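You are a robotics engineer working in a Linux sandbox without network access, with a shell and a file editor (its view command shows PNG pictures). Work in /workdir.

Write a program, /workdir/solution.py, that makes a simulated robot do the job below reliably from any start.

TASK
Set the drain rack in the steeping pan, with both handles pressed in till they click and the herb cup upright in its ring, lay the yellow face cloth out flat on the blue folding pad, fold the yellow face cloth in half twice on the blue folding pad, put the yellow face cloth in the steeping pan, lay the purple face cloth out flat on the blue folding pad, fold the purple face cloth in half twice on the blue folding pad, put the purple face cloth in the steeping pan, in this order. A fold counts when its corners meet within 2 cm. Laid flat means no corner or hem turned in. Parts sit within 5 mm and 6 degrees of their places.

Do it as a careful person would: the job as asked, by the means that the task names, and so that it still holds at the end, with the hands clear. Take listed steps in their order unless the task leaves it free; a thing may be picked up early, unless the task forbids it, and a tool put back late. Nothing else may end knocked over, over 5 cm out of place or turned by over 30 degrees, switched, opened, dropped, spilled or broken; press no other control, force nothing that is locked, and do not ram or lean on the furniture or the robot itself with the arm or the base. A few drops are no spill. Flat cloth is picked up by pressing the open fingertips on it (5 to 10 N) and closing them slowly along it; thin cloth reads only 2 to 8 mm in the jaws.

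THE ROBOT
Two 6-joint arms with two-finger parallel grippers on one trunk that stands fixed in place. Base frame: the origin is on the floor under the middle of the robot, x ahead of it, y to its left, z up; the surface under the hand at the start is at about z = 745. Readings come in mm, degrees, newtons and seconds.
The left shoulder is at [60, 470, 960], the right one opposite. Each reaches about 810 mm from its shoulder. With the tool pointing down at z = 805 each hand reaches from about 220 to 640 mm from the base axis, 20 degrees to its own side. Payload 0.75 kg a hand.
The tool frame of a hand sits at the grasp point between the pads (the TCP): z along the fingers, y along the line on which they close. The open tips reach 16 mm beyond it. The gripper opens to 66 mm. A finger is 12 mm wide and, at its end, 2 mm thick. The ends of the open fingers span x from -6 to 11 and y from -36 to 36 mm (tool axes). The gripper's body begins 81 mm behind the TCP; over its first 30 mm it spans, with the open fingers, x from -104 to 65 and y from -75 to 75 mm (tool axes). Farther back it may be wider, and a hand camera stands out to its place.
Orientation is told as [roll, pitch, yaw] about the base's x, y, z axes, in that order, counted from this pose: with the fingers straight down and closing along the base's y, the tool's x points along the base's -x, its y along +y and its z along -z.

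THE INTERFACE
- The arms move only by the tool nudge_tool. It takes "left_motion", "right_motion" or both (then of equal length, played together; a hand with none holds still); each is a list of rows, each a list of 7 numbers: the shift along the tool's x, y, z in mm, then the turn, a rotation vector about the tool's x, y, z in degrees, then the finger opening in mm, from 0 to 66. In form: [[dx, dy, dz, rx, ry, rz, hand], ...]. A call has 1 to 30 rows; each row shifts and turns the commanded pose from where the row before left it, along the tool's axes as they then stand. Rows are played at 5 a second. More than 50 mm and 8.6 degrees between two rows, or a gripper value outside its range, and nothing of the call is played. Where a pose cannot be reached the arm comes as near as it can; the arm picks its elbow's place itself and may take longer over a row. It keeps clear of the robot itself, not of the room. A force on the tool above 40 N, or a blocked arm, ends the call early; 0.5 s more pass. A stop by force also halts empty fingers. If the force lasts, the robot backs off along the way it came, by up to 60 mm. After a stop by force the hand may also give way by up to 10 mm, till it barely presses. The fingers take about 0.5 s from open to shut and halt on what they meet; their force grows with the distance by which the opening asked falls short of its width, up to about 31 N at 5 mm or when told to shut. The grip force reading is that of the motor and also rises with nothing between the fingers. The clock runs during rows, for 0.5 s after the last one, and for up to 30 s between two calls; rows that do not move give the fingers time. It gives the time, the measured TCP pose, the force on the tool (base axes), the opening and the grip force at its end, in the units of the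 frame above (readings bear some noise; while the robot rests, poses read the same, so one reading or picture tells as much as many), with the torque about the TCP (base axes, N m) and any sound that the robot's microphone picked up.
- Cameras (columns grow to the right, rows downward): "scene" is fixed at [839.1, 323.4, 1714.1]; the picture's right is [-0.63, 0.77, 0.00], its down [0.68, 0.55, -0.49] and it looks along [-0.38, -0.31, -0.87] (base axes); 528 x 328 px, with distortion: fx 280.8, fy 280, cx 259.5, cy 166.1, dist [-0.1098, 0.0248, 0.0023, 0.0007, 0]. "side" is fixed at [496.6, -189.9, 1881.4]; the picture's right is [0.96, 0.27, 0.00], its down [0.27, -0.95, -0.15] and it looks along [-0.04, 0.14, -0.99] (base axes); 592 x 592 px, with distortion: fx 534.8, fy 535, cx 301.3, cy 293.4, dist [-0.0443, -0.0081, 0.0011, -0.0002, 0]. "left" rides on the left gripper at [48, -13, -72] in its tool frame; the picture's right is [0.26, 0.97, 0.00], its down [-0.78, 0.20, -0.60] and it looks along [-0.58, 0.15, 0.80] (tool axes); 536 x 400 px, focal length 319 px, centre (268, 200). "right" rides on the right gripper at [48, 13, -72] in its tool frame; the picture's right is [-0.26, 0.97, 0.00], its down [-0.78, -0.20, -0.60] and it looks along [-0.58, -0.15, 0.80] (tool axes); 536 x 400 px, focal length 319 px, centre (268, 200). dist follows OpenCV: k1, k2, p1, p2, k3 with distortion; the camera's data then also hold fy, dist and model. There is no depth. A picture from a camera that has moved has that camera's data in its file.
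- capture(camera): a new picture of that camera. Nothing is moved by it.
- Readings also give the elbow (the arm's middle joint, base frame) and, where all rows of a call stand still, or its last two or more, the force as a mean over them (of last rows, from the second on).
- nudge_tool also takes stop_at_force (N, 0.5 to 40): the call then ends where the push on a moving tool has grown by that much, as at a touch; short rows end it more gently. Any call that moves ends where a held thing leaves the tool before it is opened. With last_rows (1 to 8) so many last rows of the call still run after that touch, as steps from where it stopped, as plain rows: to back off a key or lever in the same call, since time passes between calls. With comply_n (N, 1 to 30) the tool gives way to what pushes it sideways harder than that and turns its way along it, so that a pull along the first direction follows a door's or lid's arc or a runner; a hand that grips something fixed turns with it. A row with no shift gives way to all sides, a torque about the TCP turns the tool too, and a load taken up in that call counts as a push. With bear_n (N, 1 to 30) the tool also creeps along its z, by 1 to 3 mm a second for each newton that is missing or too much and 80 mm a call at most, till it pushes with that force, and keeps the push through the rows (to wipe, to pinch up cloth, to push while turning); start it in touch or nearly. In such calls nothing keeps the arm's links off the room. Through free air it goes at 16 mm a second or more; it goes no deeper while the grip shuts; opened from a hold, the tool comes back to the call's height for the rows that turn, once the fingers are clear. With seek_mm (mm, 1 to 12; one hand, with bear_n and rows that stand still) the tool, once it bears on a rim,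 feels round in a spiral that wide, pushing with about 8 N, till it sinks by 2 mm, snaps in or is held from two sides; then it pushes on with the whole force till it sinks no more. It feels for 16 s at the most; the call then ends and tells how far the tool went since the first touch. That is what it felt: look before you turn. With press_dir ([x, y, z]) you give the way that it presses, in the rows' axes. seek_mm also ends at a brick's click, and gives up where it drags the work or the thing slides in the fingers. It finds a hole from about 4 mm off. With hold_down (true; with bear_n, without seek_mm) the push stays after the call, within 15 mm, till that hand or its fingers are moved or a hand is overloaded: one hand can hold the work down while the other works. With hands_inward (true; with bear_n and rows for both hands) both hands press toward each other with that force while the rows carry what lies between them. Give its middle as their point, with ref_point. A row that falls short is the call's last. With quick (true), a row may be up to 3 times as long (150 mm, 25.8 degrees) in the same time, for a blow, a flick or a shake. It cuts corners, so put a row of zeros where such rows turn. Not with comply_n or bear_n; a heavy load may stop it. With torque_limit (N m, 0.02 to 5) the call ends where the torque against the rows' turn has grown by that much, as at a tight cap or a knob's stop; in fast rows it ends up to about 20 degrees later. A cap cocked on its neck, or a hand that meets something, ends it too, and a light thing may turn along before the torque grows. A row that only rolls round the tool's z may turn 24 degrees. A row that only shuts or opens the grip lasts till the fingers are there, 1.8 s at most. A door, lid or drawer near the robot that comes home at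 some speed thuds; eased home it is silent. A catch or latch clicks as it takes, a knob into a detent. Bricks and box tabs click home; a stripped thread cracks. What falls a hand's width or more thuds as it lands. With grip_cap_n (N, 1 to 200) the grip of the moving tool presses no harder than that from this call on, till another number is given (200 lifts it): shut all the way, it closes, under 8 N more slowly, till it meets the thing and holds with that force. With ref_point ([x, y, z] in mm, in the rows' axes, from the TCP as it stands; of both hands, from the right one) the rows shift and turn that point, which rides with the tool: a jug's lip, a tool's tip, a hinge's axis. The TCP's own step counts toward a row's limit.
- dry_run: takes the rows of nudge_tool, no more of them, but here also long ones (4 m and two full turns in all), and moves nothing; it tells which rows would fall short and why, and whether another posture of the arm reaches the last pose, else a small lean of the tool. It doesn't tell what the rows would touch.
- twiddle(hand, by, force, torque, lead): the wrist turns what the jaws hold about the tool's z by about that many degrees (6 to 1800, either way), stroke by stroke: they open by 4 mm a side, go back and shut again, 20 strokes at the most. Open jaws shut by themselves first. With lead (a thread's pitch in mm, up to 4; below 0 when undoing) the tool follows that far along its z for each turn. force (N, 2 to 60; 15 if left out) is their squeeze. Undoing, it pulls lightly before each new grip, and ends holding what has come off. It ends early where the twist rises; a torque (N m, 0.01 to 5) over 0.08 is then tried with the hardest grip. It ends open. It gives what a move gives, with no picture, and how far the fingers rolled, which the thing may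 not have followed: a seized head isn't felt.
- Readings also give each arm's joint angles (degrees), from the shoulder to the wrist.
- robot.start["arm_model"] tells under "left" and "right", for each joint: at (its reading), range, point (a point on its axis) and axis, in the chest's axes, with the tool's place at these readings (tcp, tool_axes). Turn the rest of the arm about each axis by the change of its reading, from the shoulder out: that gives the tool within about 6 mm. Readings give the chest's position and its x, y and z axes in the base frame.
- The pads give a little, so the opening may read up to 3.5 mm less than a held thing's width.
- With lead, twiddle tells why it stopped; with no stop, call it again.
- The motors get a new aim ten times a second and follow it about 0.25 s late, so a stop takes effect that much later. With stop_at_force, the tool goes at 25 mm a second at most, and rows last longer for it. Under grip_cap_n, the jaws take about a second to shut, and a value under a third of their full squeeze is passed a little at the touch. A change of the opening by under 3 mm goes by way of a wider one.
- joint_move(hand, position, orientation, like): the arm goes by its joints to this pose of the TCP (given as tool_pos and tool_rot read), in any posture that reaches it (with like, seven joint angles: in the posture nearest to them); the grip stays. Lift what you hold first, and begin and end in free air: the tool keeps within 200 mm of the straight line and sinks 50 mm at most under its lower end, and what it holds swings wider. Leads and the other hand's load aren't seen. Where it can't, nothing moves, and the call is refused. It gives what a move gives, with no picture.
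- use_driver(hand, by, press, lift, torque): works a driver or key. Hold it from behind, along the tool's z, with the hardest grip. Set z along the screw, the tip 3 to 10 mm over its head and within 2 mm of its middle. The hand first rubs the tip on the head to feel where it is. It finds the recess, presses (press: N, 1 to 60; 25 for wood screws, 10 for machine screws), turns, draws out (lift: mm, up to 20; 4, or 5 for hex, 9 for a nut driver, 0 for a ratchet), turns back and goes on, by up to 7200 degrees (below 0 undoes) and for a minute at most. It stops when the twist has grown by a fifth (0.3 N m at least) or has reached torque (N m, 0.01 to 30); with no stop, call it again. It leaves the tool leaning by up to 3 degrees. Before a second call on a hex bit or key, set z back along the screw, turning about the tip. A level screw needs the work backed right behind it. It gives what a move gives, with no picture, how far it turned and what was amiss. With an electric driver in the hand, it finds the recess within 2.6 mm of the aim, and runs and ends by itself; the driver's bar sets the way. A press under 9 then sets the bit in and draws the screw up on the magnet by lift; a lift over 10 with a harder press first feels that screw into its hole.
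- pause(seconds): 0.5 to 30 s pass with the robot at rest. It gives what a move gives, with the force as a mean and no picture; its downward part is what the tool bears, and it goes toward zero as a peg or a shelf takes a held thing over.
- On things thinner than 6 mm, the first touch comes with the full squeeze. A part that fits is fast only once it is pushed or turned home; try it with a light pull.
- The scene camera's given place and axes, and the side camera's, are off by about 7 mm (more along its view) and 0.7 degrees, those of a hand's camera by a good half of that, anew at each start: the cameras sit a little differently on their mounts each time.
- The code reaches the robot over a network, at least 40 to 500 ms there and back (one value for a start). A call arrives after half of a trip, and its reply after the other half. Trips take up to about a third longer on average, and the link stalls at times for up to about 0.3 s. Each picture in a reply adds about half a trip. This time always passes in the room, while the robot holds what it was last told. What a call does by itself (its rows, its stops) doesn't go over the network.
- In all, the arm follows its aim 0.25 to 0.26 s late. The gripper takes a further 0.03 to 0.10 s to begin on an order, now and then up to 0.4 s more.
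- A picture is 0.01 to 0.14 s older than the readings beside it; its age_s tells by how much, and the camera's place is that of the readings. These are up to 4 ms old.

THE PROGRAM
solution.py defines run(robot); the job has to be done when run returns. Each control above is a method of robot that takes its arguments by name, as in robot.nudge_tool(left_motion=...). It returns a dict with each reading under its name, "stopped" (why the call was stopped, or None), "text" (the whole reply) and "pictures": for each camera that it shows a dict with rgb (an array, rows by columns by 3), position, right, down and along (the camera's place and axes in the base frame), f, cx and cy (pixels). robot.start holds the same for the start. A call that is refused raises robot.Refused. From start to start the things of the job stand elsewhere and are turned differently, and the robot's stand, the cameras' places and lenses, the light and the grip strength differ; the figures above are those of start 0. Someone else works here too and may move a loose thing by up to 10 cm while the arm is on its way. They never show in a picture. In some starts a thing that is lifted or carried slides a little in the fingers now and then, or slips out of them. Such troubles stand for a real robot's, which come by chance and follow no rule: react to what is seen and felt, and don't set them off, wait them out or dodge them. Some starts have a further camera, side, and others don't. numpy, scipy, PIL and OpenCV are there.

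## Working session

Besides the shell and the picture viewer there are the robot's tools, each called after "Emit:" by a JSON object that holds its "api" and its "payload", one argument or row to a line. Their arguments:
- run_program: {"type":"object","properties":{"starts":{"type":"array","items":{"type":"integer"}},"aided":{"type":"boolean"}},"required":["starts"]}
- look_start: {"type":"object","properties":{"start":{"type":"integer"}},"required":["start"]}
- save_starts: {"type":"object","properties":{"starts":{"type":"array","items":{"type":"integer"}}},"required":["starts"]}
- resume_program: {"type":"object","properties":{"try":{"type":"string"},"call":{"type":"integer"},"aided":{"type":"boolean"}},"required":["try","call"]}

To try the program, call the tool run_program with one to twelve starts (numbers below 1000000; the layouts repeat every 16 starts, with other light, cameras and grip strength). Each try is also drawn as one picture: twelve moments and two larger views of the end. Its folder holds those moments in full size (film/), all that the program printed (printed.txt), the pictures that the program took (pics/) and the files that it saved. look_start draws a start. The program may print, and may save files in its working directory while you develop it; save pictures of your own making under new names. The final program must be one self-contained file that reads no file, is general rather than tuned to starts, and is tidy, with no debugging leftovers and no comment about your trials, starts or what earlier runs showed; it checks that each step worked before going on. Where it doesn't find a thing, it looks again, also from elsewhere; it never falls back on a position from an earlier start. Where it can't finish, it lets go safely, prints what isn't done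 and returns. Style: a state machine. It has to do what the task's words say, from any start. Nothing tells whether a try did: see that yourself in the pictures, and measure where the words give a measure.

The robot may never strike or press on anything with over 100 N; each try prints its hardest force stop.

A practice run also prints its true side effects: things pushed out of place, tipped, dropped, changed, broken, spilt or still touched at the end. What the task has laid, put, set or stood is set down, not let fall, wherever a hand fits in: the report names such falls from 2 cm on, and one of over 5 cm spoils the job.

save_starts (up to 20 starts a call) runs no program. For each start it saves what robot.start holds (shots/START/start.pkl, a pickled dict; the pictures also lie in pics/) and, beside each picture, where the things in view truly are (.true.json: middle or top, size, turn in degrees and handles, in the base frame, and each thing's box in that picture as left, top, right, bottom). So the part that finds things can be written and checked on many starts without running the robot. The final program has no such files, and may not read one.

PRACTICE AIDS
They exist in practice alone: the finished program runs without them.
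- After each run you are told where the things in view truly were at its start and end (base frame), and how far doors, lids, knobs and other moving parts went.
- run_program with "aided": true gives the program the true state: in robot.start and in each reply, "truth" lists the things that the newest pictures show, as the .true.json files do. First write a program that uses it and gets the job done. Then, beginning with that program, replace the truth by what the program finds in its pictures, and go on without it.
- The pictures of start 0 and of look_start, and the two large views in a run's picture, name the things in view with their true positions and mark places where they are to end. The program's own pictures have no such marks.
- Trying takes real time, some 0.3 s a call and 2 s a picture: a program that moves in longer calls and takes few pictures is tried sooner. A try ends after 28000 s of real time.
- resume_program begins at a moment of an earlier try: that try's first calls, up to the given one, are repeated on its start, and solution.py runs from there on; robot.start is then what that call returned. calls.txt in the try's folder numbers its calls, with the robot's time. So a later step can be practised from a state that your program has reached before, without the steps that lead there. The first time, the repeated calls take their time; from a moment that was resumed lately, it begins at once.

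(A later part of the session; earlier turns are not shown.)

View /workdir/tmp/a.png

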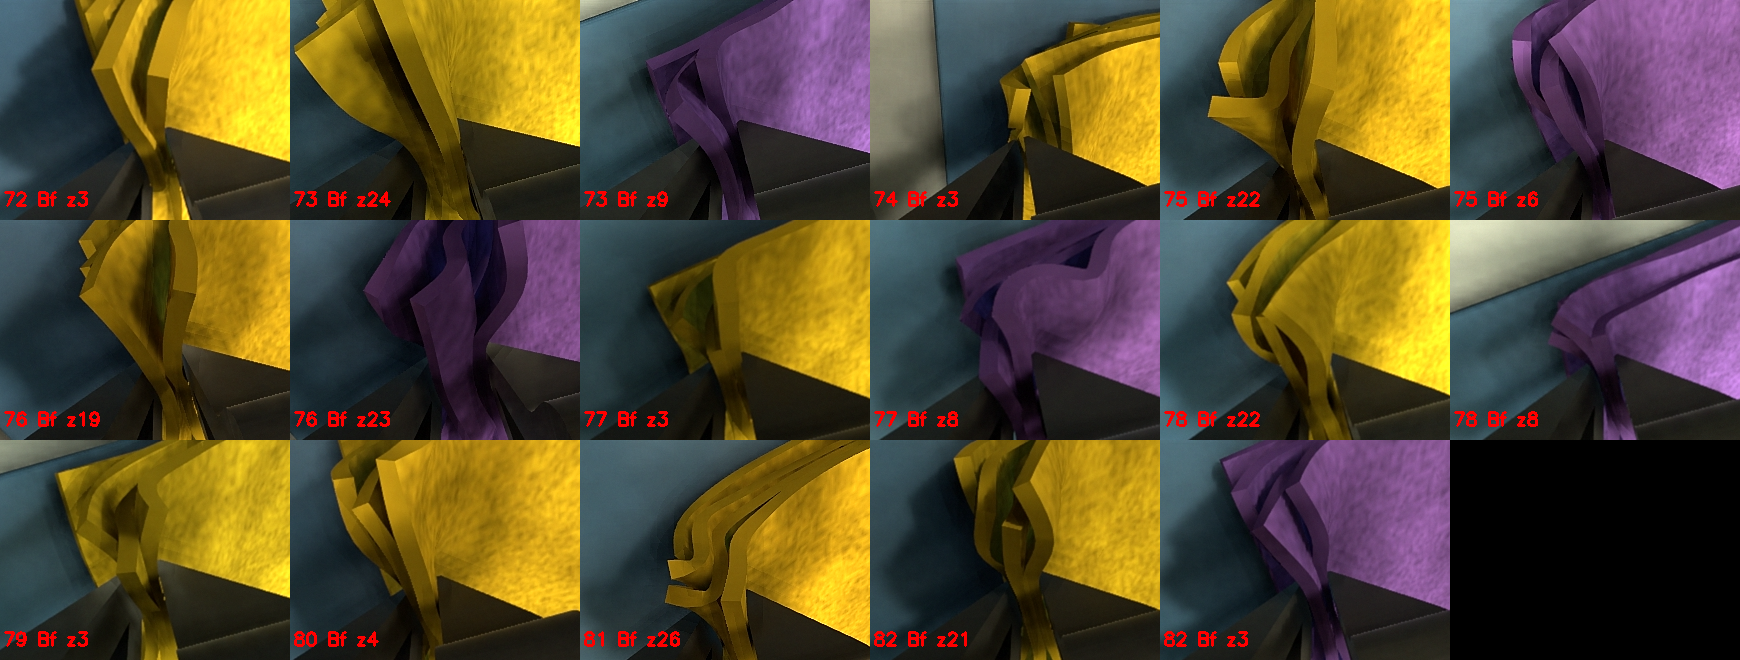

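```bash
cd /workdir && wc -l src/*.py exp/*.py && cat src/75_cloth.py
```

```text
   120 src/10_base.py
    54 src/20_kin.py
   224 src/25_body.py
   157 src/30_rack_vision.py
    75 src/35_colour.py
   106 src/40_calib.py
   171 src/45_parts.py
    46 src/50_grasp.py
   321 src/60_assembly.py
   126 src/70_cloth_vision.py
    59 src/72_weave.py
   521 src/75_cloth.py
   204 src/80_job.py
     7 exp/b1.py
    25 exp/b2.py
    38 exp/b3.py
    31 exp/c1.py
    32 exp/c2.py
    74 exp/c3.py
    24 exp/c4.py
    27 exp/c5.py
    45 exp/c6.py
    39 exp/c7.py
    38 exp/c8.py
    30 exp/c9.py
    83 exp/ch.py
    29 exp/e1.py
    19 exp/e2.py
    16 exp/e3.py
    41 exp/e4.py
    12 exp/e5.py
   118 exp/hook.py
    59 exp/rig.py
  2971 total


# ---------------------------------------------------------------- pinching and carrying a cloth

LAYER, FLAP, FOLD_FLAP = 6.0, 26.0, 10.0
HEM_SHIFT = vec(0.0, -8.0)
STRAIGHT_UP = (np.zeros(3), 0)


def at_tips(point, R):
    return Pose(point - R @ TIP_MIDDLE, R)


def holding(hand, point, azimuth, lean=10.0):
    """The shut fingertips at a point, leant away from the shoulder by at least so much and as far as reach asks."""
    twist = wrap(azimuth - bearing(point - hand.shoulder))
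    lean = min(lean, 0.28 * (norm((point - hand.shoulder)[:2]) - 200))
    steepest = min(38 + 0.4 * max(point[2] - PAD_Z - 10, 0), 68)
    while True:
        pose = at_tips(point, hand.aim(point, lean, 0, twist))
        if hand.stretch(pose) < LONGEST - 20 or lean >= steepest:
            return pose
        lean += 2


def laying(point, azimuth, way, roll, lean=10.0):
    """The shut fingertips at a point, pointing back against a level way by roll degrees."""
    return at_tips(point, turn(np.cross(UP, way) * roll) @ tilted(azimuth, lean))


def turnover(start, end, rise):
    """Points over which a hem is turned; they end in a shallow glide, which keeps the upper layer taut."""
    span = end - level(start, end[2])
    return [end - span * (1 - share) + UP * rise * height
            for share, height in ((0.08, 0.6), (0.25, 1), (0.45, 1), (0.68, 0.5), (0.85, 0.17), (1, 0))]


def holds(hand):
    return hand.asked < 1 and hand.opening > 0.7


def pressing_way(hand, pose):
    """Where a soft arm has to aim, for each mm of press, to push straight down."""
    return -UP - 0.7 * unit((pose.p - hand.shoulder) * (1, 1, 0))


def easiest_lean(hand, pose_for):
    """The cost and the pose of the lean that strains the arm least."""
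    options = []
    for lean in range(-20, 39, 4):
        pose = pose_for(lean)
        strain = hand.stretch(pose) - LONGEST
        options.append((0.25 * abs(lean - 12) + 0.5 * max(strain + 40, 0) + 20 * max(strain + 4, 0), lean, pose))
    return min(options, key=lambda option: option[0])


class Pinch:
    """A way to take up cloth: the outer fingertip stands at a point, the inner one a span farther in and raised by a roll."""

    def __init__(self, hand, point, inward, span, roll, press):
        across = np.cross(inward, UP)
        self.hand, self.inward, self.span, self.press = hand, inward, span, press
        self.azimuth = bearing(across * np.sign(across @ (point - hand.shoulder)))
        outer_tip = vec(FINGER_TIP[0], -np.sign(heading(self.azimuth + 90) @ inward) * span / 2, FINGER_TIP[2])

        def pose_for(lean):
            R = turn(across * roll) @ tilted(self.azimuth, lean)
            return Pose(point - R @ outer_tip, R)

        self.cost, self.lean, self.pose = easiest_lean(hand, pose_for)
        self.spot = self.pose.apply(TIP_MIDDLE)


class CornerPinch(Pinch):
    """A pinch beside a corner, with the outer fingertip so far inside the outline; below zero it stands beyond the hem."""

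    def __init__(self, hand, patch, corner, azimuth, span, inside, z):
        over_hem = inside < 0
        across, inward = heading(azimuth), heading(azimuth + 90)
        inward = -inward * np.sign(inward @ corner.outward)
        spots = patch.cells[np.linalg.norm(patch.cells - corner.point, axis=1) < 66 + inside]
        outer, inner = (np.array([patch.depth(spots + side * span / 2 * inward + edge * across) for edge in (-5, 5)]) for side in (-1, 1))
        if over_hem:
            footing = np.minimum(inner.min(0), 10) - np.abs(outer.max(0) - inside)
        else:
            footing = np.minimum(np.minimum(inner, outer).min(0), inside)
        best = np.argmax(2 * footing - np.linalg.norm(spots - corner.point, axis=1))
        super().__init__(hand, level(spots[best], z) - span / 2 * inward, inward, span, 5 * over_hem, 6.0)
        self.corner, self.over_hem = corner, over_hem
        self.anchor = self.spot if over_hem else self.spot + inward * span / 2
        self.tab = FLAP if over_hem else (self.anchor - corner.point) @ inward


class Laundry:
    """Lays a cloth out, folds it and puts it in the pan."""

    def __init__(self, body, pad, colour, shelf, posts):
        self.body, self.pad, self.colour, self.shelf, self.posts = body, pad, colour, shelf, posts
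        self.place, self.patch, self.pictures, self.hung, self.layered = None, None, {}, 0.0, False
        self.hangs, self.misses, self.best, self.idle, self.dice = 0, 0, 0.0, 0, np.random.default_rng(0)
        self.dropped = pad.p

    def ground(self, point):
        """The height of what the cloth lies on."""
        if np.all(np.abs(self.shelf.inverse().apply(point)[:2]) < RIM_INNER):
            return self.shelf.p[2]
        return PAD_Z if np.all(np.abs(self.pad.inverse().apply(point)[:2]) < PAD_HALF) else TABLE_Z

    def rough_place(self):
        patch = Patch([self.body.look(name) for name in self.body.fixed[-1:]], self.colour, 765)
        return patch.middle if patch.found else None

    def inspect(self, distance=480.0):
        """Look from above until the cloth's whole outline has been seen."""
        body, pictures = self.body, []
        target = self.rough_place() if self.place is None else self.place
        for attempt in range(4):
            if target is None:
                break
            near = [hand for hand in body.hands if norm((target - hand.shoulder)[:2]) < 800]
            ways = {hand: [parked(hand)] for hand in body.hands}
            for hand in near:
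                lean = np.clip((norm((target - hand.shoulder)[:2]) - 520) / 7, -28, 14)
                point = level(target, PAD_Z) + vec(0, hand.sign * (480 - distance) / 2, 0)
                ways[hand] = [hand.viewpoint(point, distance - 80 * (len(near) == 1), lean, 0, (0, 25, -25, 0)[attempt])]
            body.travel(ways, speed=220, spin=38, opening=OPEN)
            self.pictures = {hand: body.look(hand) for hand in near}
            pictures += self.pictures.values()
            patch = Patch(pictures, self.colour)
            if attempt == 0 and self.patch is not None:
                self.check_fingers(patch)
            if patch.found and (len(patch.unseen) < 6 or attempt == 3):
                self.patch, self.place = patch, patch.middle
                return patch
            target = (patch.middle + patch.unseen.mean(0)) / 2 if patch.found else self.rough_place()
        self.place = None
        raise Setback(f"the {self.colour} cloth was not seen")

    def check_fingers(self, patch):
        """Cloth that shows at a fingertip, and moves in the picture when the finger does, has stayed on it."""
        for hand, picture in self.pictures.items():
            before = colour_field(picture, self.colour)
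            tips = picture.project(picture.tool.apply(FINGER_TIP * [[1, -1, 1], [1, 1, 1]]))
            beside = (tips[:, None] + circle(np.zeros(3), 16)[:, :2]).reshape(-1, 2)
            if ((sample(before, beside) > 0.3) & (patch.depth(picture.at_height(beside, CLOTH_Z)) < 0)).sum() < 4 and patch.area > 16000:
                continue
            self.body.grip([hand], 20, 0.8)
            after = colour_field(self.body.look(hand), self.colour)
            if (before * after < -0.3).sum() > 1500 + 0.2 * (before > 0.3).sum():
                self.pull_free(hand)
                raise Setback(f"the {self.colour} cloth stayed on a fingertip")

    def pull_free(self, hand):
        """Trail the cloth over the pad, hold it down with the other hand, and draw this one away."""
        body, other, azimuth = self.body, self.body.other(hand), -hand.sign * 90
        start, pin, end = (vec(410, hand.sign * y, PAD_Z + z) for y, z in ((-110, 270), (-45, 10), (140, 20)))
        body.travel({hand: [holding(hand, vec(380, hand.sign * 100, PAD_Z + 370), azimuth, 35)], other: [parked(other)]})
        body.go(hand, holding(hand, start, azimuth, 35), holding(hand, end, azimuth, 30), speed=130)
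        pressing = holding(other, pin, -azimuth, 25)
        body.go(other, pressing.shifted(UP * 70), pressing, speed=120, opening=30, free=False)
        self.bear_down({other: pressing}, {other: 9})
        body.go(hand, hand.pose.shifted(vec(0, hand.sign * 150, 90)), speed=70, free=False)
        body.go(other, other.pose.shifted(UP * 90), speed=120)
        self.place, self.hung = pin, 0.0

    def allows(self, plan):
        return plan.cost < 200 and plan.hand.margin(plan.pose) > 0 and clearance(plan.pose.shifted(UP * 12), plan.span, np.add(self.posts, (0, 0, 12, 0))) > -3

    def pinches(self, hand, corner, liking):
        """The pinches that a hand can make at a corner, the best first; after misses, of the other kind and turned otherwise."""
        outward, plans = bearing(corner.point - hand.shoulder), []
        if norm((corner.point - hand.shoulder)[:2]) > 740:
            return []
        span, inside = min(44 + 4 * self.misses, 56), 18 if self.layered else (-6, 5)[self.misses % 2]
        for twist in range(-85, 86, 10):
            plan = CornerPinch(hand, self.patch, corner, outward + twist, span, inside, max(self.ground(corner.point), PAD_Z))
            plan.cost += liking(plan.azimuth) + 0.05 * abs(twist) + self.dice.uniform(0, 8 * self.misses)
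            plans.append(plan)
        return sorted(filter(self.allows, plans), key=lambda plan: plan.cost)

    def pinch_pair(self, left, right):
        """Pinches at two corners for both hands at once, closing across the line between them; None if there are none."""
        toward = bearing(right.point - left.point)
        plans = [self.pinches(hand, corner, lambda azimuth: 0.5 * abs(wrap(azimuth - wish)))[:8]
                 for hand, corner, wish in zip(self.body.hands, (left, right), (toward, toward + 180))]
        for pair in sorted(itertools.product(*plans), key=lambda pair: pair[0].cost + pair[1].cost):
            if self.body.gap({plan.hand: plan.pose for plan in pair}) > 20:
                return pair
        return None

    def bear_down(self, aims, presses):
        """Go down until each hand stays behind its aim by its press, in mm."""
        downs = {hand: pressing_way(hand, aim) for hand, aim in aims.items()}
        lacks = presses
        for _ in range(3):
            aims = {hand: aims[hand].shifted(lack * downs[hand]) for hand, lack in lacks.items()}
            if not aims or self.body.travel({hand: [aim] for hand, aim in aims.items()}, speed=40, free=False, ease=False):
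                break
            lacks = {hand: presses[hand] - (hand.pose.p[2] - aim.p[2]) for hand, aim in aims.items()}
            lacks = {hand: lack for hand, lack in lacks.items() if lack > 2.5}

    def pinch(self, *plans):
        """Press the open fingertips down, shut them slowly, and lift a little."""
        body = self.body
        high = 16 if self.patch.area < 0.45 * SIDE ** 2 and isinstance(plans[0], CornerPinch) else 6
        ways = {hand: [parked(hand)] * 2 for hand in body.hands}
        ways.update({plan.hand: [plan.pose.shifted(UP * 70), plan.pose.shifted(UP * (high + 14))] for plan in plans})
        body.travel(ways, speed=200, spin=38, opening=plans[0].span)
        body.travel({plan.hand: [plan.pose.shifted(UP * high)] for plan in plans}, speed=60, free=False)
        aims = {}
        for plan in plans:
            off = plan.hand.tips - plan.spot
            top = max(min(self.ground(plan.spot) - PAD_Z, 0), off[2] - high - 3)
            aims[plan.hand] = plan.pose.shifted(UP * top - off * (0.5, 0.5, 0) * (top <= 0))
        for share in (1.0, 0.7, 0.4):
            self.bear_down(aims, {plan.hand: plan.press * share for plan in plans})
            self.pressed = {plan.hand: (plan.hand.tips - plan.spot, plan.hand.force) for plan in plans}
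            steps = [*np.linspace(1, 0, round(max(hand.asked for hand in aims) / 5.5) + 2)[1:], 0, 0]
            if not body.play({hand: [hand.row_to(hand.command.shifted(-0.1 * UP), width) for width in np.multiply(steps, hand.asked)] for hand in aims}):
                break
            for hand in aims:
                hand.asked, aims[hand] = hand.opening, hand.pose
        else:
            body.grip(aims, 0, 1.0)
        self.shut_at = {hand: hand.tips for hand in aims}
        body.travel({hand: [hand.pose.shifted(UP * 22)] for hand in aims}, speed=70, free=False, ease=False)
        self.misses = 0 if all(map(holds, aims)) else self.misses + 1
        if self.misses:
            raise Setback("the pinch caught no cloth")
        self.layered = False

    def carry(self, ways, **options):
        """Move with the cloth; a stop that leaves it in the fingers is tried once more."""
        if self.body.travel(ways, **options) and all(map(holds, ways)):
            ahead = min(int(np.argmin([norm(pose.p - hand.pose.p) for pose in way])) for hand, way in ways.items())
            self.body.travel({hand: way[ahead:] for hand, way in ways.items()}, **dict(options, speed=70, spin=20))
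        if not all(map(holds, ways)):
            raise Setback("the cloth slipped out of the fingers")

    def let_go(self, exits, width=58.0):
        """Open the hands and rise. An exit tells the level way to leave by, and which finger stays: 1 the rear one, -1 the front one."""
        rows, widths = {}, np.linspace(0, width, 5)[1:]
        for hand, (way, still) in exits.items():
            closing = hand.pose.R[:, 1] * np.sign(hand.pose.R[:, 1] @ way) * still
            poses = [hand.pose.shifted(closing * max(each - hand.opening, 0) / 2 + UP * 0.2 * step) for step, each in enumerate(widths)]
            poses += [poses[-1].shifted(way * share + UP * rise) for share, rise in ((0.33, 3), (0.67, 7), (1, 14), (1.1, 40), (1.1, 70), (1.1, 100))]
            commands = hand.commands([hand.within_reach(pose) for pose in poses], False)
            rows[hand] = [hand.row_to(command, each) for command, each in zip(commands, [*widths, *[width] * 6])]
        if self.body.play(rows):
            self.body.grip(exits, width, 0.4)
            self.body.travel({hand: [hand.pose.shifted(UP * 90)] for hand in exits}, speed=130, ease=False)

    def recover(self):
        """After a setback: lower whatever is still held, and let go."""
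        held = {hand: level(hand.tips, PAD_Z + 25) for hand in self.body.hands if holds(hand)}
        ways = {hand: [holding(hand, point, bearing(point - hand.shoulder))] for hand, point in held.items() if hand.tips[2] > point[2] + 15}
< truncated lines 292-321 >
...    top = vec(self.pad.p[0] - 40, hand.sign * 20, PAD_Z + 420)
        self.hangs += 1
        self.carry({hand: [hand.pose.shifted(UP * 80), holding(hand, level(hand.tips, PAD_Z + 330), azimuth, 35), holding(hand, top, azimuth, 45)]},
                   speed=220, spin=38)
        body.go(other, other.viewpoint(top - UP * 250, 480, 38), speed=220, spin=38, opening=OPEN)
        self.hung = self.measure(hand, other)
        start = vec(top[0], self.pad.p[1] - 95, PAD_Z + self.hung + 20)
        end = vec(top[0], start[1] + self.hung + 70 if hand is body.left else 130, PAD_Z + 14)
        body.go(other, parked(other), speed=220, spin=38)
        self.carry({hand: [holding(hand, start, azimuth, 30), holding(hand, end + (0, -30, 12), azimuth, 20), holding(hand, end, azimuth, 20)]},
                   speed=150)
        self.let_go({hand: self.exit_for(plan, azimuth, vec(0, 1, 0))})
        self.place, self.dropped = end - (0, self.hung / 2, 0), end

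    def measure(self, hand, other):
        return float(np.clip(hanging_length(self.body.look(other), self.colour, hand.tips), 120, 390))

    @staticmethod
    def exit_for(plan, azimuth, way):
        """A long tab that points backward, when the hand draws the cloth along a way, is stroked out."""
        backward = turn(UP * (azimuth - plan.azimuth)) @ plan.inward @ way > 0.7
        return (28 * way, 1) if backward and not plan.over_hem else STRAIGHT_UP

    def choose_pair(self):
        """The two pinches that are most likely to be at the ends of one hem."""
        patch, options = self.patch, []
        for left, right in itertools.permutations(patch.corners, 2):
            length, slant = norm(left.point - right.point), abs(wrap(bearing(left.point - right.point) - 90))
            if 0.72 * SIDE < length < 1.2 * SIDE and slant < 105:
                score = left.neatness + right.neatness + math.exp(-((length - SIDE) / 35) ** 2) + math.exp(-(patch.stray(left, right) / 30) ** 2)
                farther = np.cross(left.point - right.point, patch.middle - left.point)[2] > 0
                score += 0.4 * (farther != self.layered) + slant / (120 if self.idle == 2 and patch.area > 0.8 * SIDE ** 2 else -160)
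                options.append((score + self.dice.uniform(0, 0.4 * self.misses), len(options), left, right))
        for score, _, left, right in sorted(options, reverse=True)[:5]:
            pair = self.pinch_pair(left, right) if score > 0.7 else None
            if pair:
                return pair
        return None

    def spread(self, pair):
        """Lift the cloth by two corners, and draw it onto the pad from the far side."""
        line = pair[0].corner.point - pair[1].corner.point
        width = (pair[0].anchor - pair[1].anchor) @ unit(line) + np.clip(SIDE - norm(line), 0, 20) + 2
        middle = self.pad.p[1] + np.clip(15 - self.pad.p[1], 0 if self.patch.area > 0.7 * SIDE ** 2 else 20, 25)
        hem = np.clip(300, self.pad.p[0] - PAD_HALF[0] + 16, self.pad.p[0] - PAD_HALF[0] + 30)
        drop = SIDE - np.mean([plan.tab for plan in pair])
        self.pinch(*pair)
        self.hung = 0.0
        lifts, draws, exits = {}, {}, {}
        for plan in pair:
            hand, azimuth = plan.hand, -plan.hand.sign * 90
            exits[hand] = self.exit_for(plan, azimuth, vec(-1, 0, 0))
            end = vec(hem + np.clip(plan.tab, FLAP, 40), middle + hand.sign * width / 2, PAD_Z + 13)
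            lifts[hand] = [hand.pose.shifted(UP * 50), holding(hand, vec(440, end[1], PAD_Z + drop + 70), azimuth, 35),
                           holding(hand, vec(hem + SIDE + 55, end[1], PAD_Z + drop + 25), azimuth, 35)]
            draws[hand] = [holding(hand, end + step, azimuth, 20) for step in ((30, 0, 16), (0, 0, 0))]
        self.carry(lifts, speed=190, spin=36)
        self.carry(draws, speed=130)
        self.let_go(exits)
        self.place = vec(hem + SIDE / 2, middle, PAD_Z)

    def on_pad(self):
        return np.all(np.abs(self.pad.inverse().apply(self.patch.rim)[:, :2]) < PAD_HALF + 3)

    def laid_out(self):
        """True if the cloth lies flat on the pad, and square enough to the robot for folding."""
        if not (self.patch.lies_flat() and self.on_pad()):
            return False
        _, far_right, far_left, _ = self.patch.quad()
        return abs(wrap(bearing(far_left.point - far_right.point) - 90)) < 12

    def start_over(self):
        """Have the folds undone, by taking up the uppermost layer alone."""
        self.layered, self.best, self.idle = True, 0.0, 0

    def work_open(self):
        """One more move toward a flat cloth: a spread while spreads make headway, else a hang."""
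        share = self.patch.area / SIDE ** 2
        if not self.misses:
            self.idle = 0 if share > self.best + (0.04 if share < 0.8 else 0.01) else self.idle + 1
            self.best = max(self.best, share)
        ready = self.hung > 1.08 * SIDE or (share > 0.44 and self.idle < 3 + 2 * (share > 0.8) and (self.hangs or self.layered or share > 0.6))
        pair = self.choose_pair() if ready and self.misses < 4 else None
        if pair:
            self.spread(pair)
        else:
            self.best = 0.0
            self.hang()

    # ---- folding it

    def set_down(self, ways, exits):
        self.carry(ways, speed=90, spin=30, free=False)
        self.body.settle({hand: way[-1] for hand, way in ways.items()}, 1.5, 2)
        self.let_go(exits)

    def hem_pinch(self, hand, corner, along, inward):
        """A pinch over a straight hem beside its corner, as square to the hem as reach allows."""
        plans = []
        for skew, roll in itertools.product(range(0, 41, 5), (12.0, 5.0)):
            way = math.cos(math.radians(skew)) * inward + math.sin(math.radians(skew)) * along
            gap = 6 + 0.1 * skew
            plan = Pinch(hand, level(corner, PAD_Z) + (16 - 0.2 * skew) * along - gap * way, way, 44.0, roll, 5.5)
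            plan.cost += 0.6 * skew - 2 * roll
            plan.skew, plan.roll = skew, roll
            plans.append(plan)
        best = min(filter(self.allows, plans), key=lambda plan: plan.cost, default=None)
        if best is None:
            raise Setback("the far corners are out of reach")
        return best

    def fold_once(self):
        """Lay the far hem on the near one, a little toward the right: the second fold takes that up again."""
        body = self.body
        near_right, far_right, far_left, near_left = flat = [corner.point for corner in self.patch.quad()]
        leftward = unit(near_left + far_left - near_right - far_right)
        back = np.cross(UP, leftward)
        corners = ((body.left, far_left, near_left), (body.right, far_right, near_right))
        plans = [self.hem_pinch(hand, far, -hand.sign * leftward, back) for hand, far, _ in corners]
        body.travel({hand: [hand.viewpoint(far + 30 * (back - hand.sign * leftward), 270, 10)] for hand, far, _ in corners}, speed=220, spin=38)
        pictures = [*self.pictures.values(), *map(body.look, body.hands)]
        self.swatches = {k: Swatch(pictures, self.colour, flat[k], np.array([unit(flat[j] - flat[k]) for j in (k ^ 1, 3 - k)])) for k in (1, 2, 3)}
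        self.corners, self.axes = flat, np.array([-back, leftward])
        self.pinch(*plans)
        ways, aside = {}, (near_left + near_right - far_left - far_right) @ leftward / 2 + HEM_SHIFT[1]
        for plan, (hand, _, near) in zip(plans, corners):
            shut = self.shut_at[hand]
            end = shut + back * ((near - shut) @ back - FOLD_FLAP - 5) + leftward * (aside + hand.sign)
            points = turnover(shut, level(end, PAD_Z + 21), 60)
            square = bearing(-hand.sign * leftward)
            azimuths = square + wrap(plan.azimuth - square) * vec(1, 0.6, 0.2, 0, 0, 0)
            ways[hand] = [holding(hand, point, azimuth, 20) for point, azimuth in zip(points, azimuths)]
        self.set_down(ways, {hand: STRAIGHT_UP for hand in ways})
        self.place = (near_left + near_right) / 2 - back * SIDE / 4

    k_press, k_inset, k_open = 4.0, 28.0, 16.0

    def stroke(self, strokes, layers):
        """Slide the uppermost layer under the lightly pressed fingertips. A stroke is a corner, the ways inward from it, and a shift."""
        body, poses = self.body, {}
        for hand, (corner, axes, _) in strokes.items():
            point = level(corner + self.k_inset * axes.sum(0), PAD_Z + layers * LAYER)
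            poses[hand] = holding(hand, point, bearing(point - hand.shoulder), 0)
        ways = {hand: [poses[hand].shifted(UP * rise) for rise in (70, 14)] if hand in poses else [parked(hand)] for hand in body.hands}
        body.travel(ways, speed=190, spin=38, opening=self.k_open)
        self.bear_down(poses, dict.fromkeys(poses, self.k_press))
        self.stroked = {hand: [(hand.tips, hand.force)] for hand in poses}
        ends = {hand: hand.pose.shifted(shift) for hand, (*_, shift) in strokes.items()}
        aims = {hand: end.shifted(self.k_press * pressing_way(hand, end)) for hand, end in ends.items()}
        for _ in range(3):
            if not aims or body.travel({hand: [aim] for hand, aim in aims.items()}, speed=30, free=False, ease=False):
                break
            [self.stroked[hand].append((hand.tips, hand.force)) for hand in aims]
            lacks = {hand: level(ends[hand].p - hand.pose.p, 0) for hand in aims}
            aims = {hand: aims[hand].shifted(lack) for hand, lack in lacks.items() if norm(lack) > 2.5}
        body.travel({hand: [hand.pose.shifted(UP * rise) for rise in (12, 60)] for hand in poses}, speed=80, free=False, ease=False)

    def first_gaps(self):
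        """How far the two upper corners lie off the lower ones, away from the robot and leftward; None if they do not show."""
        for upper, lower, side in ((1, 0, 1), (2, 3, -1)):
            guess = level(self.corners[lower], CLOTH_Z + LAYER + 2)
            self.corners[upper] = self.swatches[upper].find(self.pictures.values(), guess, self.axes * [[1], [side]])
            if self.corners[upper] is None:
                return None
        self.gaps = np.array([self.axes @ (self.corners[upper] - self.corners[lower]) for upper, lower in ((1, 0), (2, 3))])
        return self.gaps

    def even_hem(self, errors):
        """Stroke the upper corners of the first fold back by their errors."""
        corners = ((self.body.right, self.corners[1], self.axes), (self.body.left, self.corners[2], self.axes * [[1], [-1]]))
        self.stroke({hand: (corner, axes, -error @ self.axes) for (hand, corner, axes), error in zip(corners, errors)}, 2)

    def edge_point(self, a, b, share):
        """The point of the outline at a share of the way from one corner to the next, and the way inward from there."""
        along = unit(b.point - a.point)
        inward, point = np.cross(UP, along), a.point + share * (b.point - a.point)
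        offsets = self.patch.rim - point
        beside = (np.abs(offsets @ along) < 8) & (np.abs(offsets @ inward) < 40)
        return level(point + inward * (offsets[beside] @ inward).min(initial=20), PAD_Z), inward

    def fold_twice(self):
        """Draw the strip to where the left hand reaches all of it, and lay its left end on the right one."""
        body, hand, quad = self.body, self.body.left, self.patch.quad()
        point, inward = self.edge_point(quad[2], quad[3], 0.55)
        plan = Pinch(hand, point - 4 * inward, inward, 54.0, 32.0, 5.0)
        self.pinch(plan)
        if hand.opening < 2.7:
            raise Setback("the pinch caught one layer only")
        shut, (away, leftward) = self.shut_at[hand], self.axes
        beside = (shut - self.corners[3]) @ away
        draw = leftward * np.clip(-85 - self.corners[1][1], 0, 130)
        self.carry({hand: [at_tips(shut + draw + UP * 24, plan.pose.R)]}, speed=70, free=False)
        body.go(body.right, body.right.viewpoint(self.corners[1] + draw + (25, 25, 0), 300, -5), speed=220, spin=38)
        fixed = self.swatches[1].find([body.look(body.right)], self.corners[1] + draw, self.axes)
        body.go(body.right, parked(body.right), speed=220, spin=38)
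        self.corners[1] = fixed = self.corners[1] + draw if fixed is None else fixed
        end = level(fixed + away * (beside - self.gaps[:, 0].mean()) + leftward * (12 + FOLD_FLAP), PAD_Z + 32)
        poses = []
        for point in turnover(shut + draw, end, 55):
            options = [laying(point, bearing(away), -leftward, -roll, 20) for roll in range(10, 57, 2)]
            poses.append(next((pose for pose in options if hand.stretch(pose) < LONGEST - 12), options[-1]))
        self.set_down({hand: poses}, {hand: (-leftward, 1)})
        self.place = fixed + (away + leftward) * SIDE / 4

    def second_gap(self):
        """The greatest distance between two of the four corners; the inner layer stands out by what the outer one needs more."""
        top = self.swatches[3].find(self.pictures.values(), level(self.corners[1], CLOTH_Z + 3 * LAYER), self.axes)
        if top is None:
            return math.inf
        (right, shift), (left, _) = self.gaps + (0, 2)
        fixed, top = self.axes @ self.corners[1], self.axes @ top
        self.stack = corners = [fixed - (right, shift), fixed, top + (left, -math.pi * LAYER - shift), top]
        return max(norm(a - b) for a, b in itertools.combinations(corners, 2))

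    # ---- putting it in the pan

    st_span, st_roll, st_gap, st_press, st_share, st_high, st_lay, st_carry = 66.0, 26.0, 6.0, 3.5, 0.22, 20.0, 5.0, 5.0

    def stow(self):
        """Take the folded cloth by its open end and lay it on the rack."""
        hand, quad = self.body.right, self.patch.quad()
        point, inward = self.edge_point(quad[0], quad[1], self.st_share)
        plan = Pinch(hand, point - self.st_gap * inward, inward, self.st_span, self.st_roll, self.st_press)
        self.pinch(plan)
        middle = np.mean([corner.point for corner in quad], 0)
        swing = turn(UP * wrap(bearing(self.shelf.R[:, 0]) - plan.azimuth, 90))
        floor, way = self.shelf.p, swing @ inward
        last = floor + swing @ ((plan.spot - middle) * (1, 1, 0)) + way * 8 + UP * self.st_high
        drop, high = SIDE / 2 - 15, PAD_Z + SIDE / 2 + 110
        first = level(last + way * 105, floor[2])
        hanging, lying = (turn(np.cross(inward, UP) * (roll - self.st_roll)) @ plan.pose.R for roll in (self.st_carry, self.st_lay))
        self.carry({hand: [at_tips(level(hand.tips + inward * 25, PAD_Z + drop), hanging), at_tips(level(hand.tips + inward * 35, high), hanging),
                           at_tips(level(first, high), swing @ hanging), at_tips(first + UP * (drop + 15), swing @ hanging)]}, speed=110)
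        self.carry({hand: [at_tips(level(last + way * 45, floor[2] + 0.6 * drop), swing @ hanging), at_tips(last, swing @ lying)]}, speed=70, free=False)
        self.let_go({hand: STRAIGHT_UP}, 62)
        self.place = floor
```

```bash
cd /workdir && cat src/80_job.py && cat src/72_weave.py
```

```text
# ---------------------------------------------------------------- the job

class State(enum.Enum):
    """The name of the method that does a step, and how often it may be taken for the rack or for one cloth."""

    CALIBRATE = "calibrate", 4
    SURVEY = "survey", 12
    FIT_HANDLE = "fit_handle", 9
    SET_RACK = "set_rack", 6
    FIT_CUP = "fit_cup", 8
    FIND_PAD = "find_pad", 5
    LAY_OUT = "lay_out", 90
    FOLD_ONCE = "fold_once", 12
    EVEN_HEM = "even_hem", 50
    FOLD_TWICE = "fold_twice", 14
    EVEN_CORNERS = "even_corners", 40
    STOW = "stow", 8
    CHECK_CLOTH = "check_cloth", 12
    DONE = "done", 0


ASSEMBLING = (State.SURVEY, State.FIT_HANDLE, State.SET_RACK, State.FIT_CUP)
AFTER_SETBACK = {State.FOLD_ONCE: State.LAY_OUT, State.FOLD_TWICE: State.EVEN_HEM, State.STOW: State.EVEN_CORNERS}
ELSEWHERE = (vec(0, 0), vec(30, 45), vec(-25, -45), vec(50, -20))


class Job:
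    """The state machine: each step checks the one before it, and names the next."""

    def __init__(self, robot):
        self.body, self.refused = Body(robot), robot.Refused
        self.assembly, self.laundry, self.pad = None, None, None
        self.colours, self.visits, self.strokes = ["yellow", "purple"], collections.Counter(), 0

    def run(self):
        state = State.CALIBRATE
        while self.visits[state] < state.value[1]:
            self.visits[state] += 1
            try:
                state = self.step(state)
            except self.refused as refusal:
                print(f"{state.name}: {refusal}")
        self.park()
        for item in self.undone():
            print("Not done:", item)

    def step(self, state):
        try:
            return getattr(self, state.value[0])()
        except Setback as setback:
            print(f"{state.name}: {setback}")
            return self.recover(state)

    def recover(self, state):
        if state in ASSEMBLING:
            self.assembly.let_go()
            return State.SURVEY
        if self.laundry is not None:
            self.laundry.recover()
        return AFTER_SETBACK.get(state, state)

    def park(self):
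        self.body.travel({hand: [hand.pose.shifted(UP * max(900 - hand.pose.p[2], 0)), parked(hand)] for hand in self.body.hands},
                         speed=200, spin=36, opening=OPEN)

    def undone(self):
        assembly = self.assembly
        parts = (("pressing in both handles", assembly and all(assembly.seated)), ("setting the rack in the pan", assembly and assembly.in_pan),
                 ("standing the herb cup in its ring", assembly and assembly.cup_in))
        return [name for name, done in parts if not done] + [f"folding the {colour} cloth and putting it in the pan" for colour in self.colours]

    def elsewhere(self, state):
        return level(ELSEWHERE[(self.visits[state] - 1) % len(ELSEWHERE)], 0)

    def pad_place(self):
        """The pad's middle as a fixed camera shows it, or else as the hands' cameras do."""
        for source in (*self.body.fixed, *self.body.hands):
            place = rough_pad(self.body.look(source))
            if place is not None:
                return place
        raise Setback("the folding pad was not seen")

    # ---- the rack

    def calibrate(self):
        """Learn where the hands truly are, from views of the rack's holes."""
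        body, sights = self.body, []
        for hand in body.hands:
            body.reset(hand, parked(hand))
        rack = Pose(self.pad_place() + 2 * self.elsewhere(State.CALIBRATE), np.eye(3))
        for hand in (body.right, body.left):
            seen, rack = gather_sights(body, hand, rack)
            body.go(hand, parked(hand), speed=200, spin=36)
            if len(seen) < 4:
                raise Setback("the rack was not seen from enough sides")
            sights += seen
        if not calibrate(body.hands, sights):
            raise Setback("the views of the rack do not agree")
        self.assembly = Assembly(body, sights[-1][1].pose @ sights[-1][2])
        for _, picture, _ in sights:
            self.assembly.see_rack(picture)
        return State.SURVEY

    def next_part(self):
        assembly = self.assembly
        if any(assembly.seated) and not assembly.in_pan:
            return State.SET_RACK
        if not all(assembly.seated):
            return State.FIT_HANDLE
        return State.FIND_PAD if assembly.cup_in else State.FIT_CUP

    def survey(self):
        self.assembly.survey(self.elsewhere(State.SURVEY)[:2])
        return self.next_part()

    def fit_handle(self):
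        self.assembly.fit_handle()
        return self.next_part()

    def set_rack(self):
        self.assembly.set_rack()
        return self.next_part()

    def fit_cup(self):
        self.assembly.fit_cup()
        return self.next_part()

    # ---- the cloths

    def find_pad(self):
        body = self.body
        for hand in body.hands:
            body.reset(hand, parked(hand))
        place = self.pad_place() + self.elsewhere(State.FIND_PAD)
        body.travel({hand: [hand.viewpoint(place, 520, 12)] for hand in body.hands}, speed=220, spin=38, opening=OPEN)
        self.pad = find_pad([body.look(hand) for hand in body.hands])
        if self.pad is None:
            raise Setback("the pad's outline did not show whole")
        return self.next_cloth()

    def next_cloth(self):
        if not self.colours:
            return State.DONE
        rack, below = self.assembly.rack, 0 if self.laundry is None else 4 * LAYER
        shelf = Pose(level(rack.p, PAD_Z + PLATE_Z + below), rack.R)
        self.laundry = Laundry(self.body, self.pad, self.colours[0], shelf, self.assembly.posts())
        self.visits.clear()
        return State.LAY_OUT

    def start_over(self, why):
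        print(f"The {self.laundry.colour} cloth is opened again: {why}")
        self.laundry.start_over()
        return State.LAY_OUT

    def lay_out(self):
        self.laundry.inspect()
        if self.laundry.laid_out():
            return State.FOLD_ONCE
        self.laundry.work_open()
        return State.LAY_OUT

    def fold_once(self):
        self.laundry.fold_once()
        self.strokes = 0
        return State.EVEN_HEM

    def even_hem(self):
        self.laundry.inspect(350)
        gaps = self.laundry.first_gaps()
        if gaps is None or np.abs(gaps).max() > 45:
            return self.start_over("the first fold failed")
        if np.abs(gaps - HEM_SHIFT).max() < 8:
            return State.FOLD_TWICE
        if self.strokes == 4:
            return self.start_over("the corners of the first fold do not meet")
        self.strokes += 1
        self.laundry.even_hem(gaps - HEM_SHIFT)
        return State.EVEN_HEM

    def fold_twice(self):
        self.laundry.fold_twice()
        self.strokes = 0
        return State.EVEN_CORNERS

    def even_corners(self):
        self.laundry.inspect(350)
        if self.laundry.second_gap() > 20:
            return self.start_over("the corners of the second fold do not meet")
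        return State.STOW

    def stow(self):
        self.laundry.stow()
        return State.CHECK_CLOTH

    def check_cloth(self):
        self.laundry.inspect()
        self.colours.pop(0)
        return self.next_cloth()


def run(robot):
    Job(robot).run()


# ---------------------------------------------------------------- finding a corner again by the cloth's pattern

SWATCH, SEARCH = 24, 40


def outline_corner(picture, colour, guess, axes):
    """Where one picture shows the outline's corner, near a guess and at its height; the axes run along its hems."""
    field, across, along = colour_field(picture, colour), np.arange(-36, 36.0, 0.5), np.arange(8, 33.0, 3)
    for _ in range(3):
        for hem, inward in (axes, axes[::-1]):
            values = sample(field, picture.project(guess + along[:, None, None] * hem + across[:, None] * inward))
            first = np.argmax(ndimage.minimum_filter1d(np.nan_to_num(values), 5, origin=-2) > 0, 1)
            seen = (first > 4) & (values[np.arange(len(along)), first - 4] < 0)
            if seen.sum() < 5:
                return None
            slope = np.clip(np.polyfit(along[seen], across[first[seen]], 1)[0], -0.1, 0.1)
            guess = guess + inward * np.median(across[first[seen]] - slope * along[seen])
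    return guess


def pattern(picture, cloth, middle, axes, half):
    """The cloth's mottle on a level grid of millimetres; zero where the picture shows something else."""
    steps = np.arange(-half, half + 1.0)
    pixels = picture.project(middle + np.dstack(np.meshgrid(steps, steps)) @ axes)
    shown = cv2.erode((sample(cloth, pixels) > 0.3).astype(np.uint8), disc(4)).astype(np.float32)
    bright = np.log(np.nan_to_num(sample(picture.rgb, pixels)).sum(-1) + 8).astype(np.float32)
    fine, coarse = (cv2.GaussianBlur(bright * shown, (0, 0), blur) / (cv2.GaussianBlur(shown, (0, 0), blur) + 1e-4)
                    for blur in (1.0, 4.0))
    mottle = (fine - coarse) * shown
    return np.tanh(mottle / (3 * np.abs(mottle).sum() / (shown.sum() + 1) + 1e-4)).astype(np.float32)


class Swatch:
    """The pattern beside one corner of a flat cloth. It shows on both faces; axes run along the corner's two hems."""

    def __init__(self, pictures, colour, corner, axes):
        self.colour, self.patterns = colour, []
        self.INSET = vec(SWATCH + 4, SWATCH + 4)
        for picture in pictures:
            seen = outline_corner(picture, colour, corner, axes)
            if seen is not None:
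                around = pattern(picture, colour_field(picture, colour), seen + self.INSET @ axes, axes, SWATCH + 10)
                self.patterns.append(around[10:-10, 10:-10])

    def find(self, pictures, guess, axes):
        """Where the corner lies now, near a guess and at its height; None if the pattern does not show there."""
        matches, middle = [(0, None)], guess + self.INSET @ axes
        for picture in pictures:
            cloth = colour_field(picture, self.colour)
            for angle in range(-12, 13, 2):
                turned = axes @ turn(UP * angle).T
                around = pattern(picture, cloth, middle, turned, SWATCH + SEARCH)
                for known in self.patterns:
                    _, score, _, at = cv2.minMaxLoc(cv2.matchTemplate(around, known, cv2.TM_CCORR_NORMED))
                    matches.append((score, middle + (vec(*at) - SEARCH - self.INSET) @ turned))
        self.score, corner = max(matches, key=lambda match: match[0])
        return corner if self.score > 0.31 else None
```

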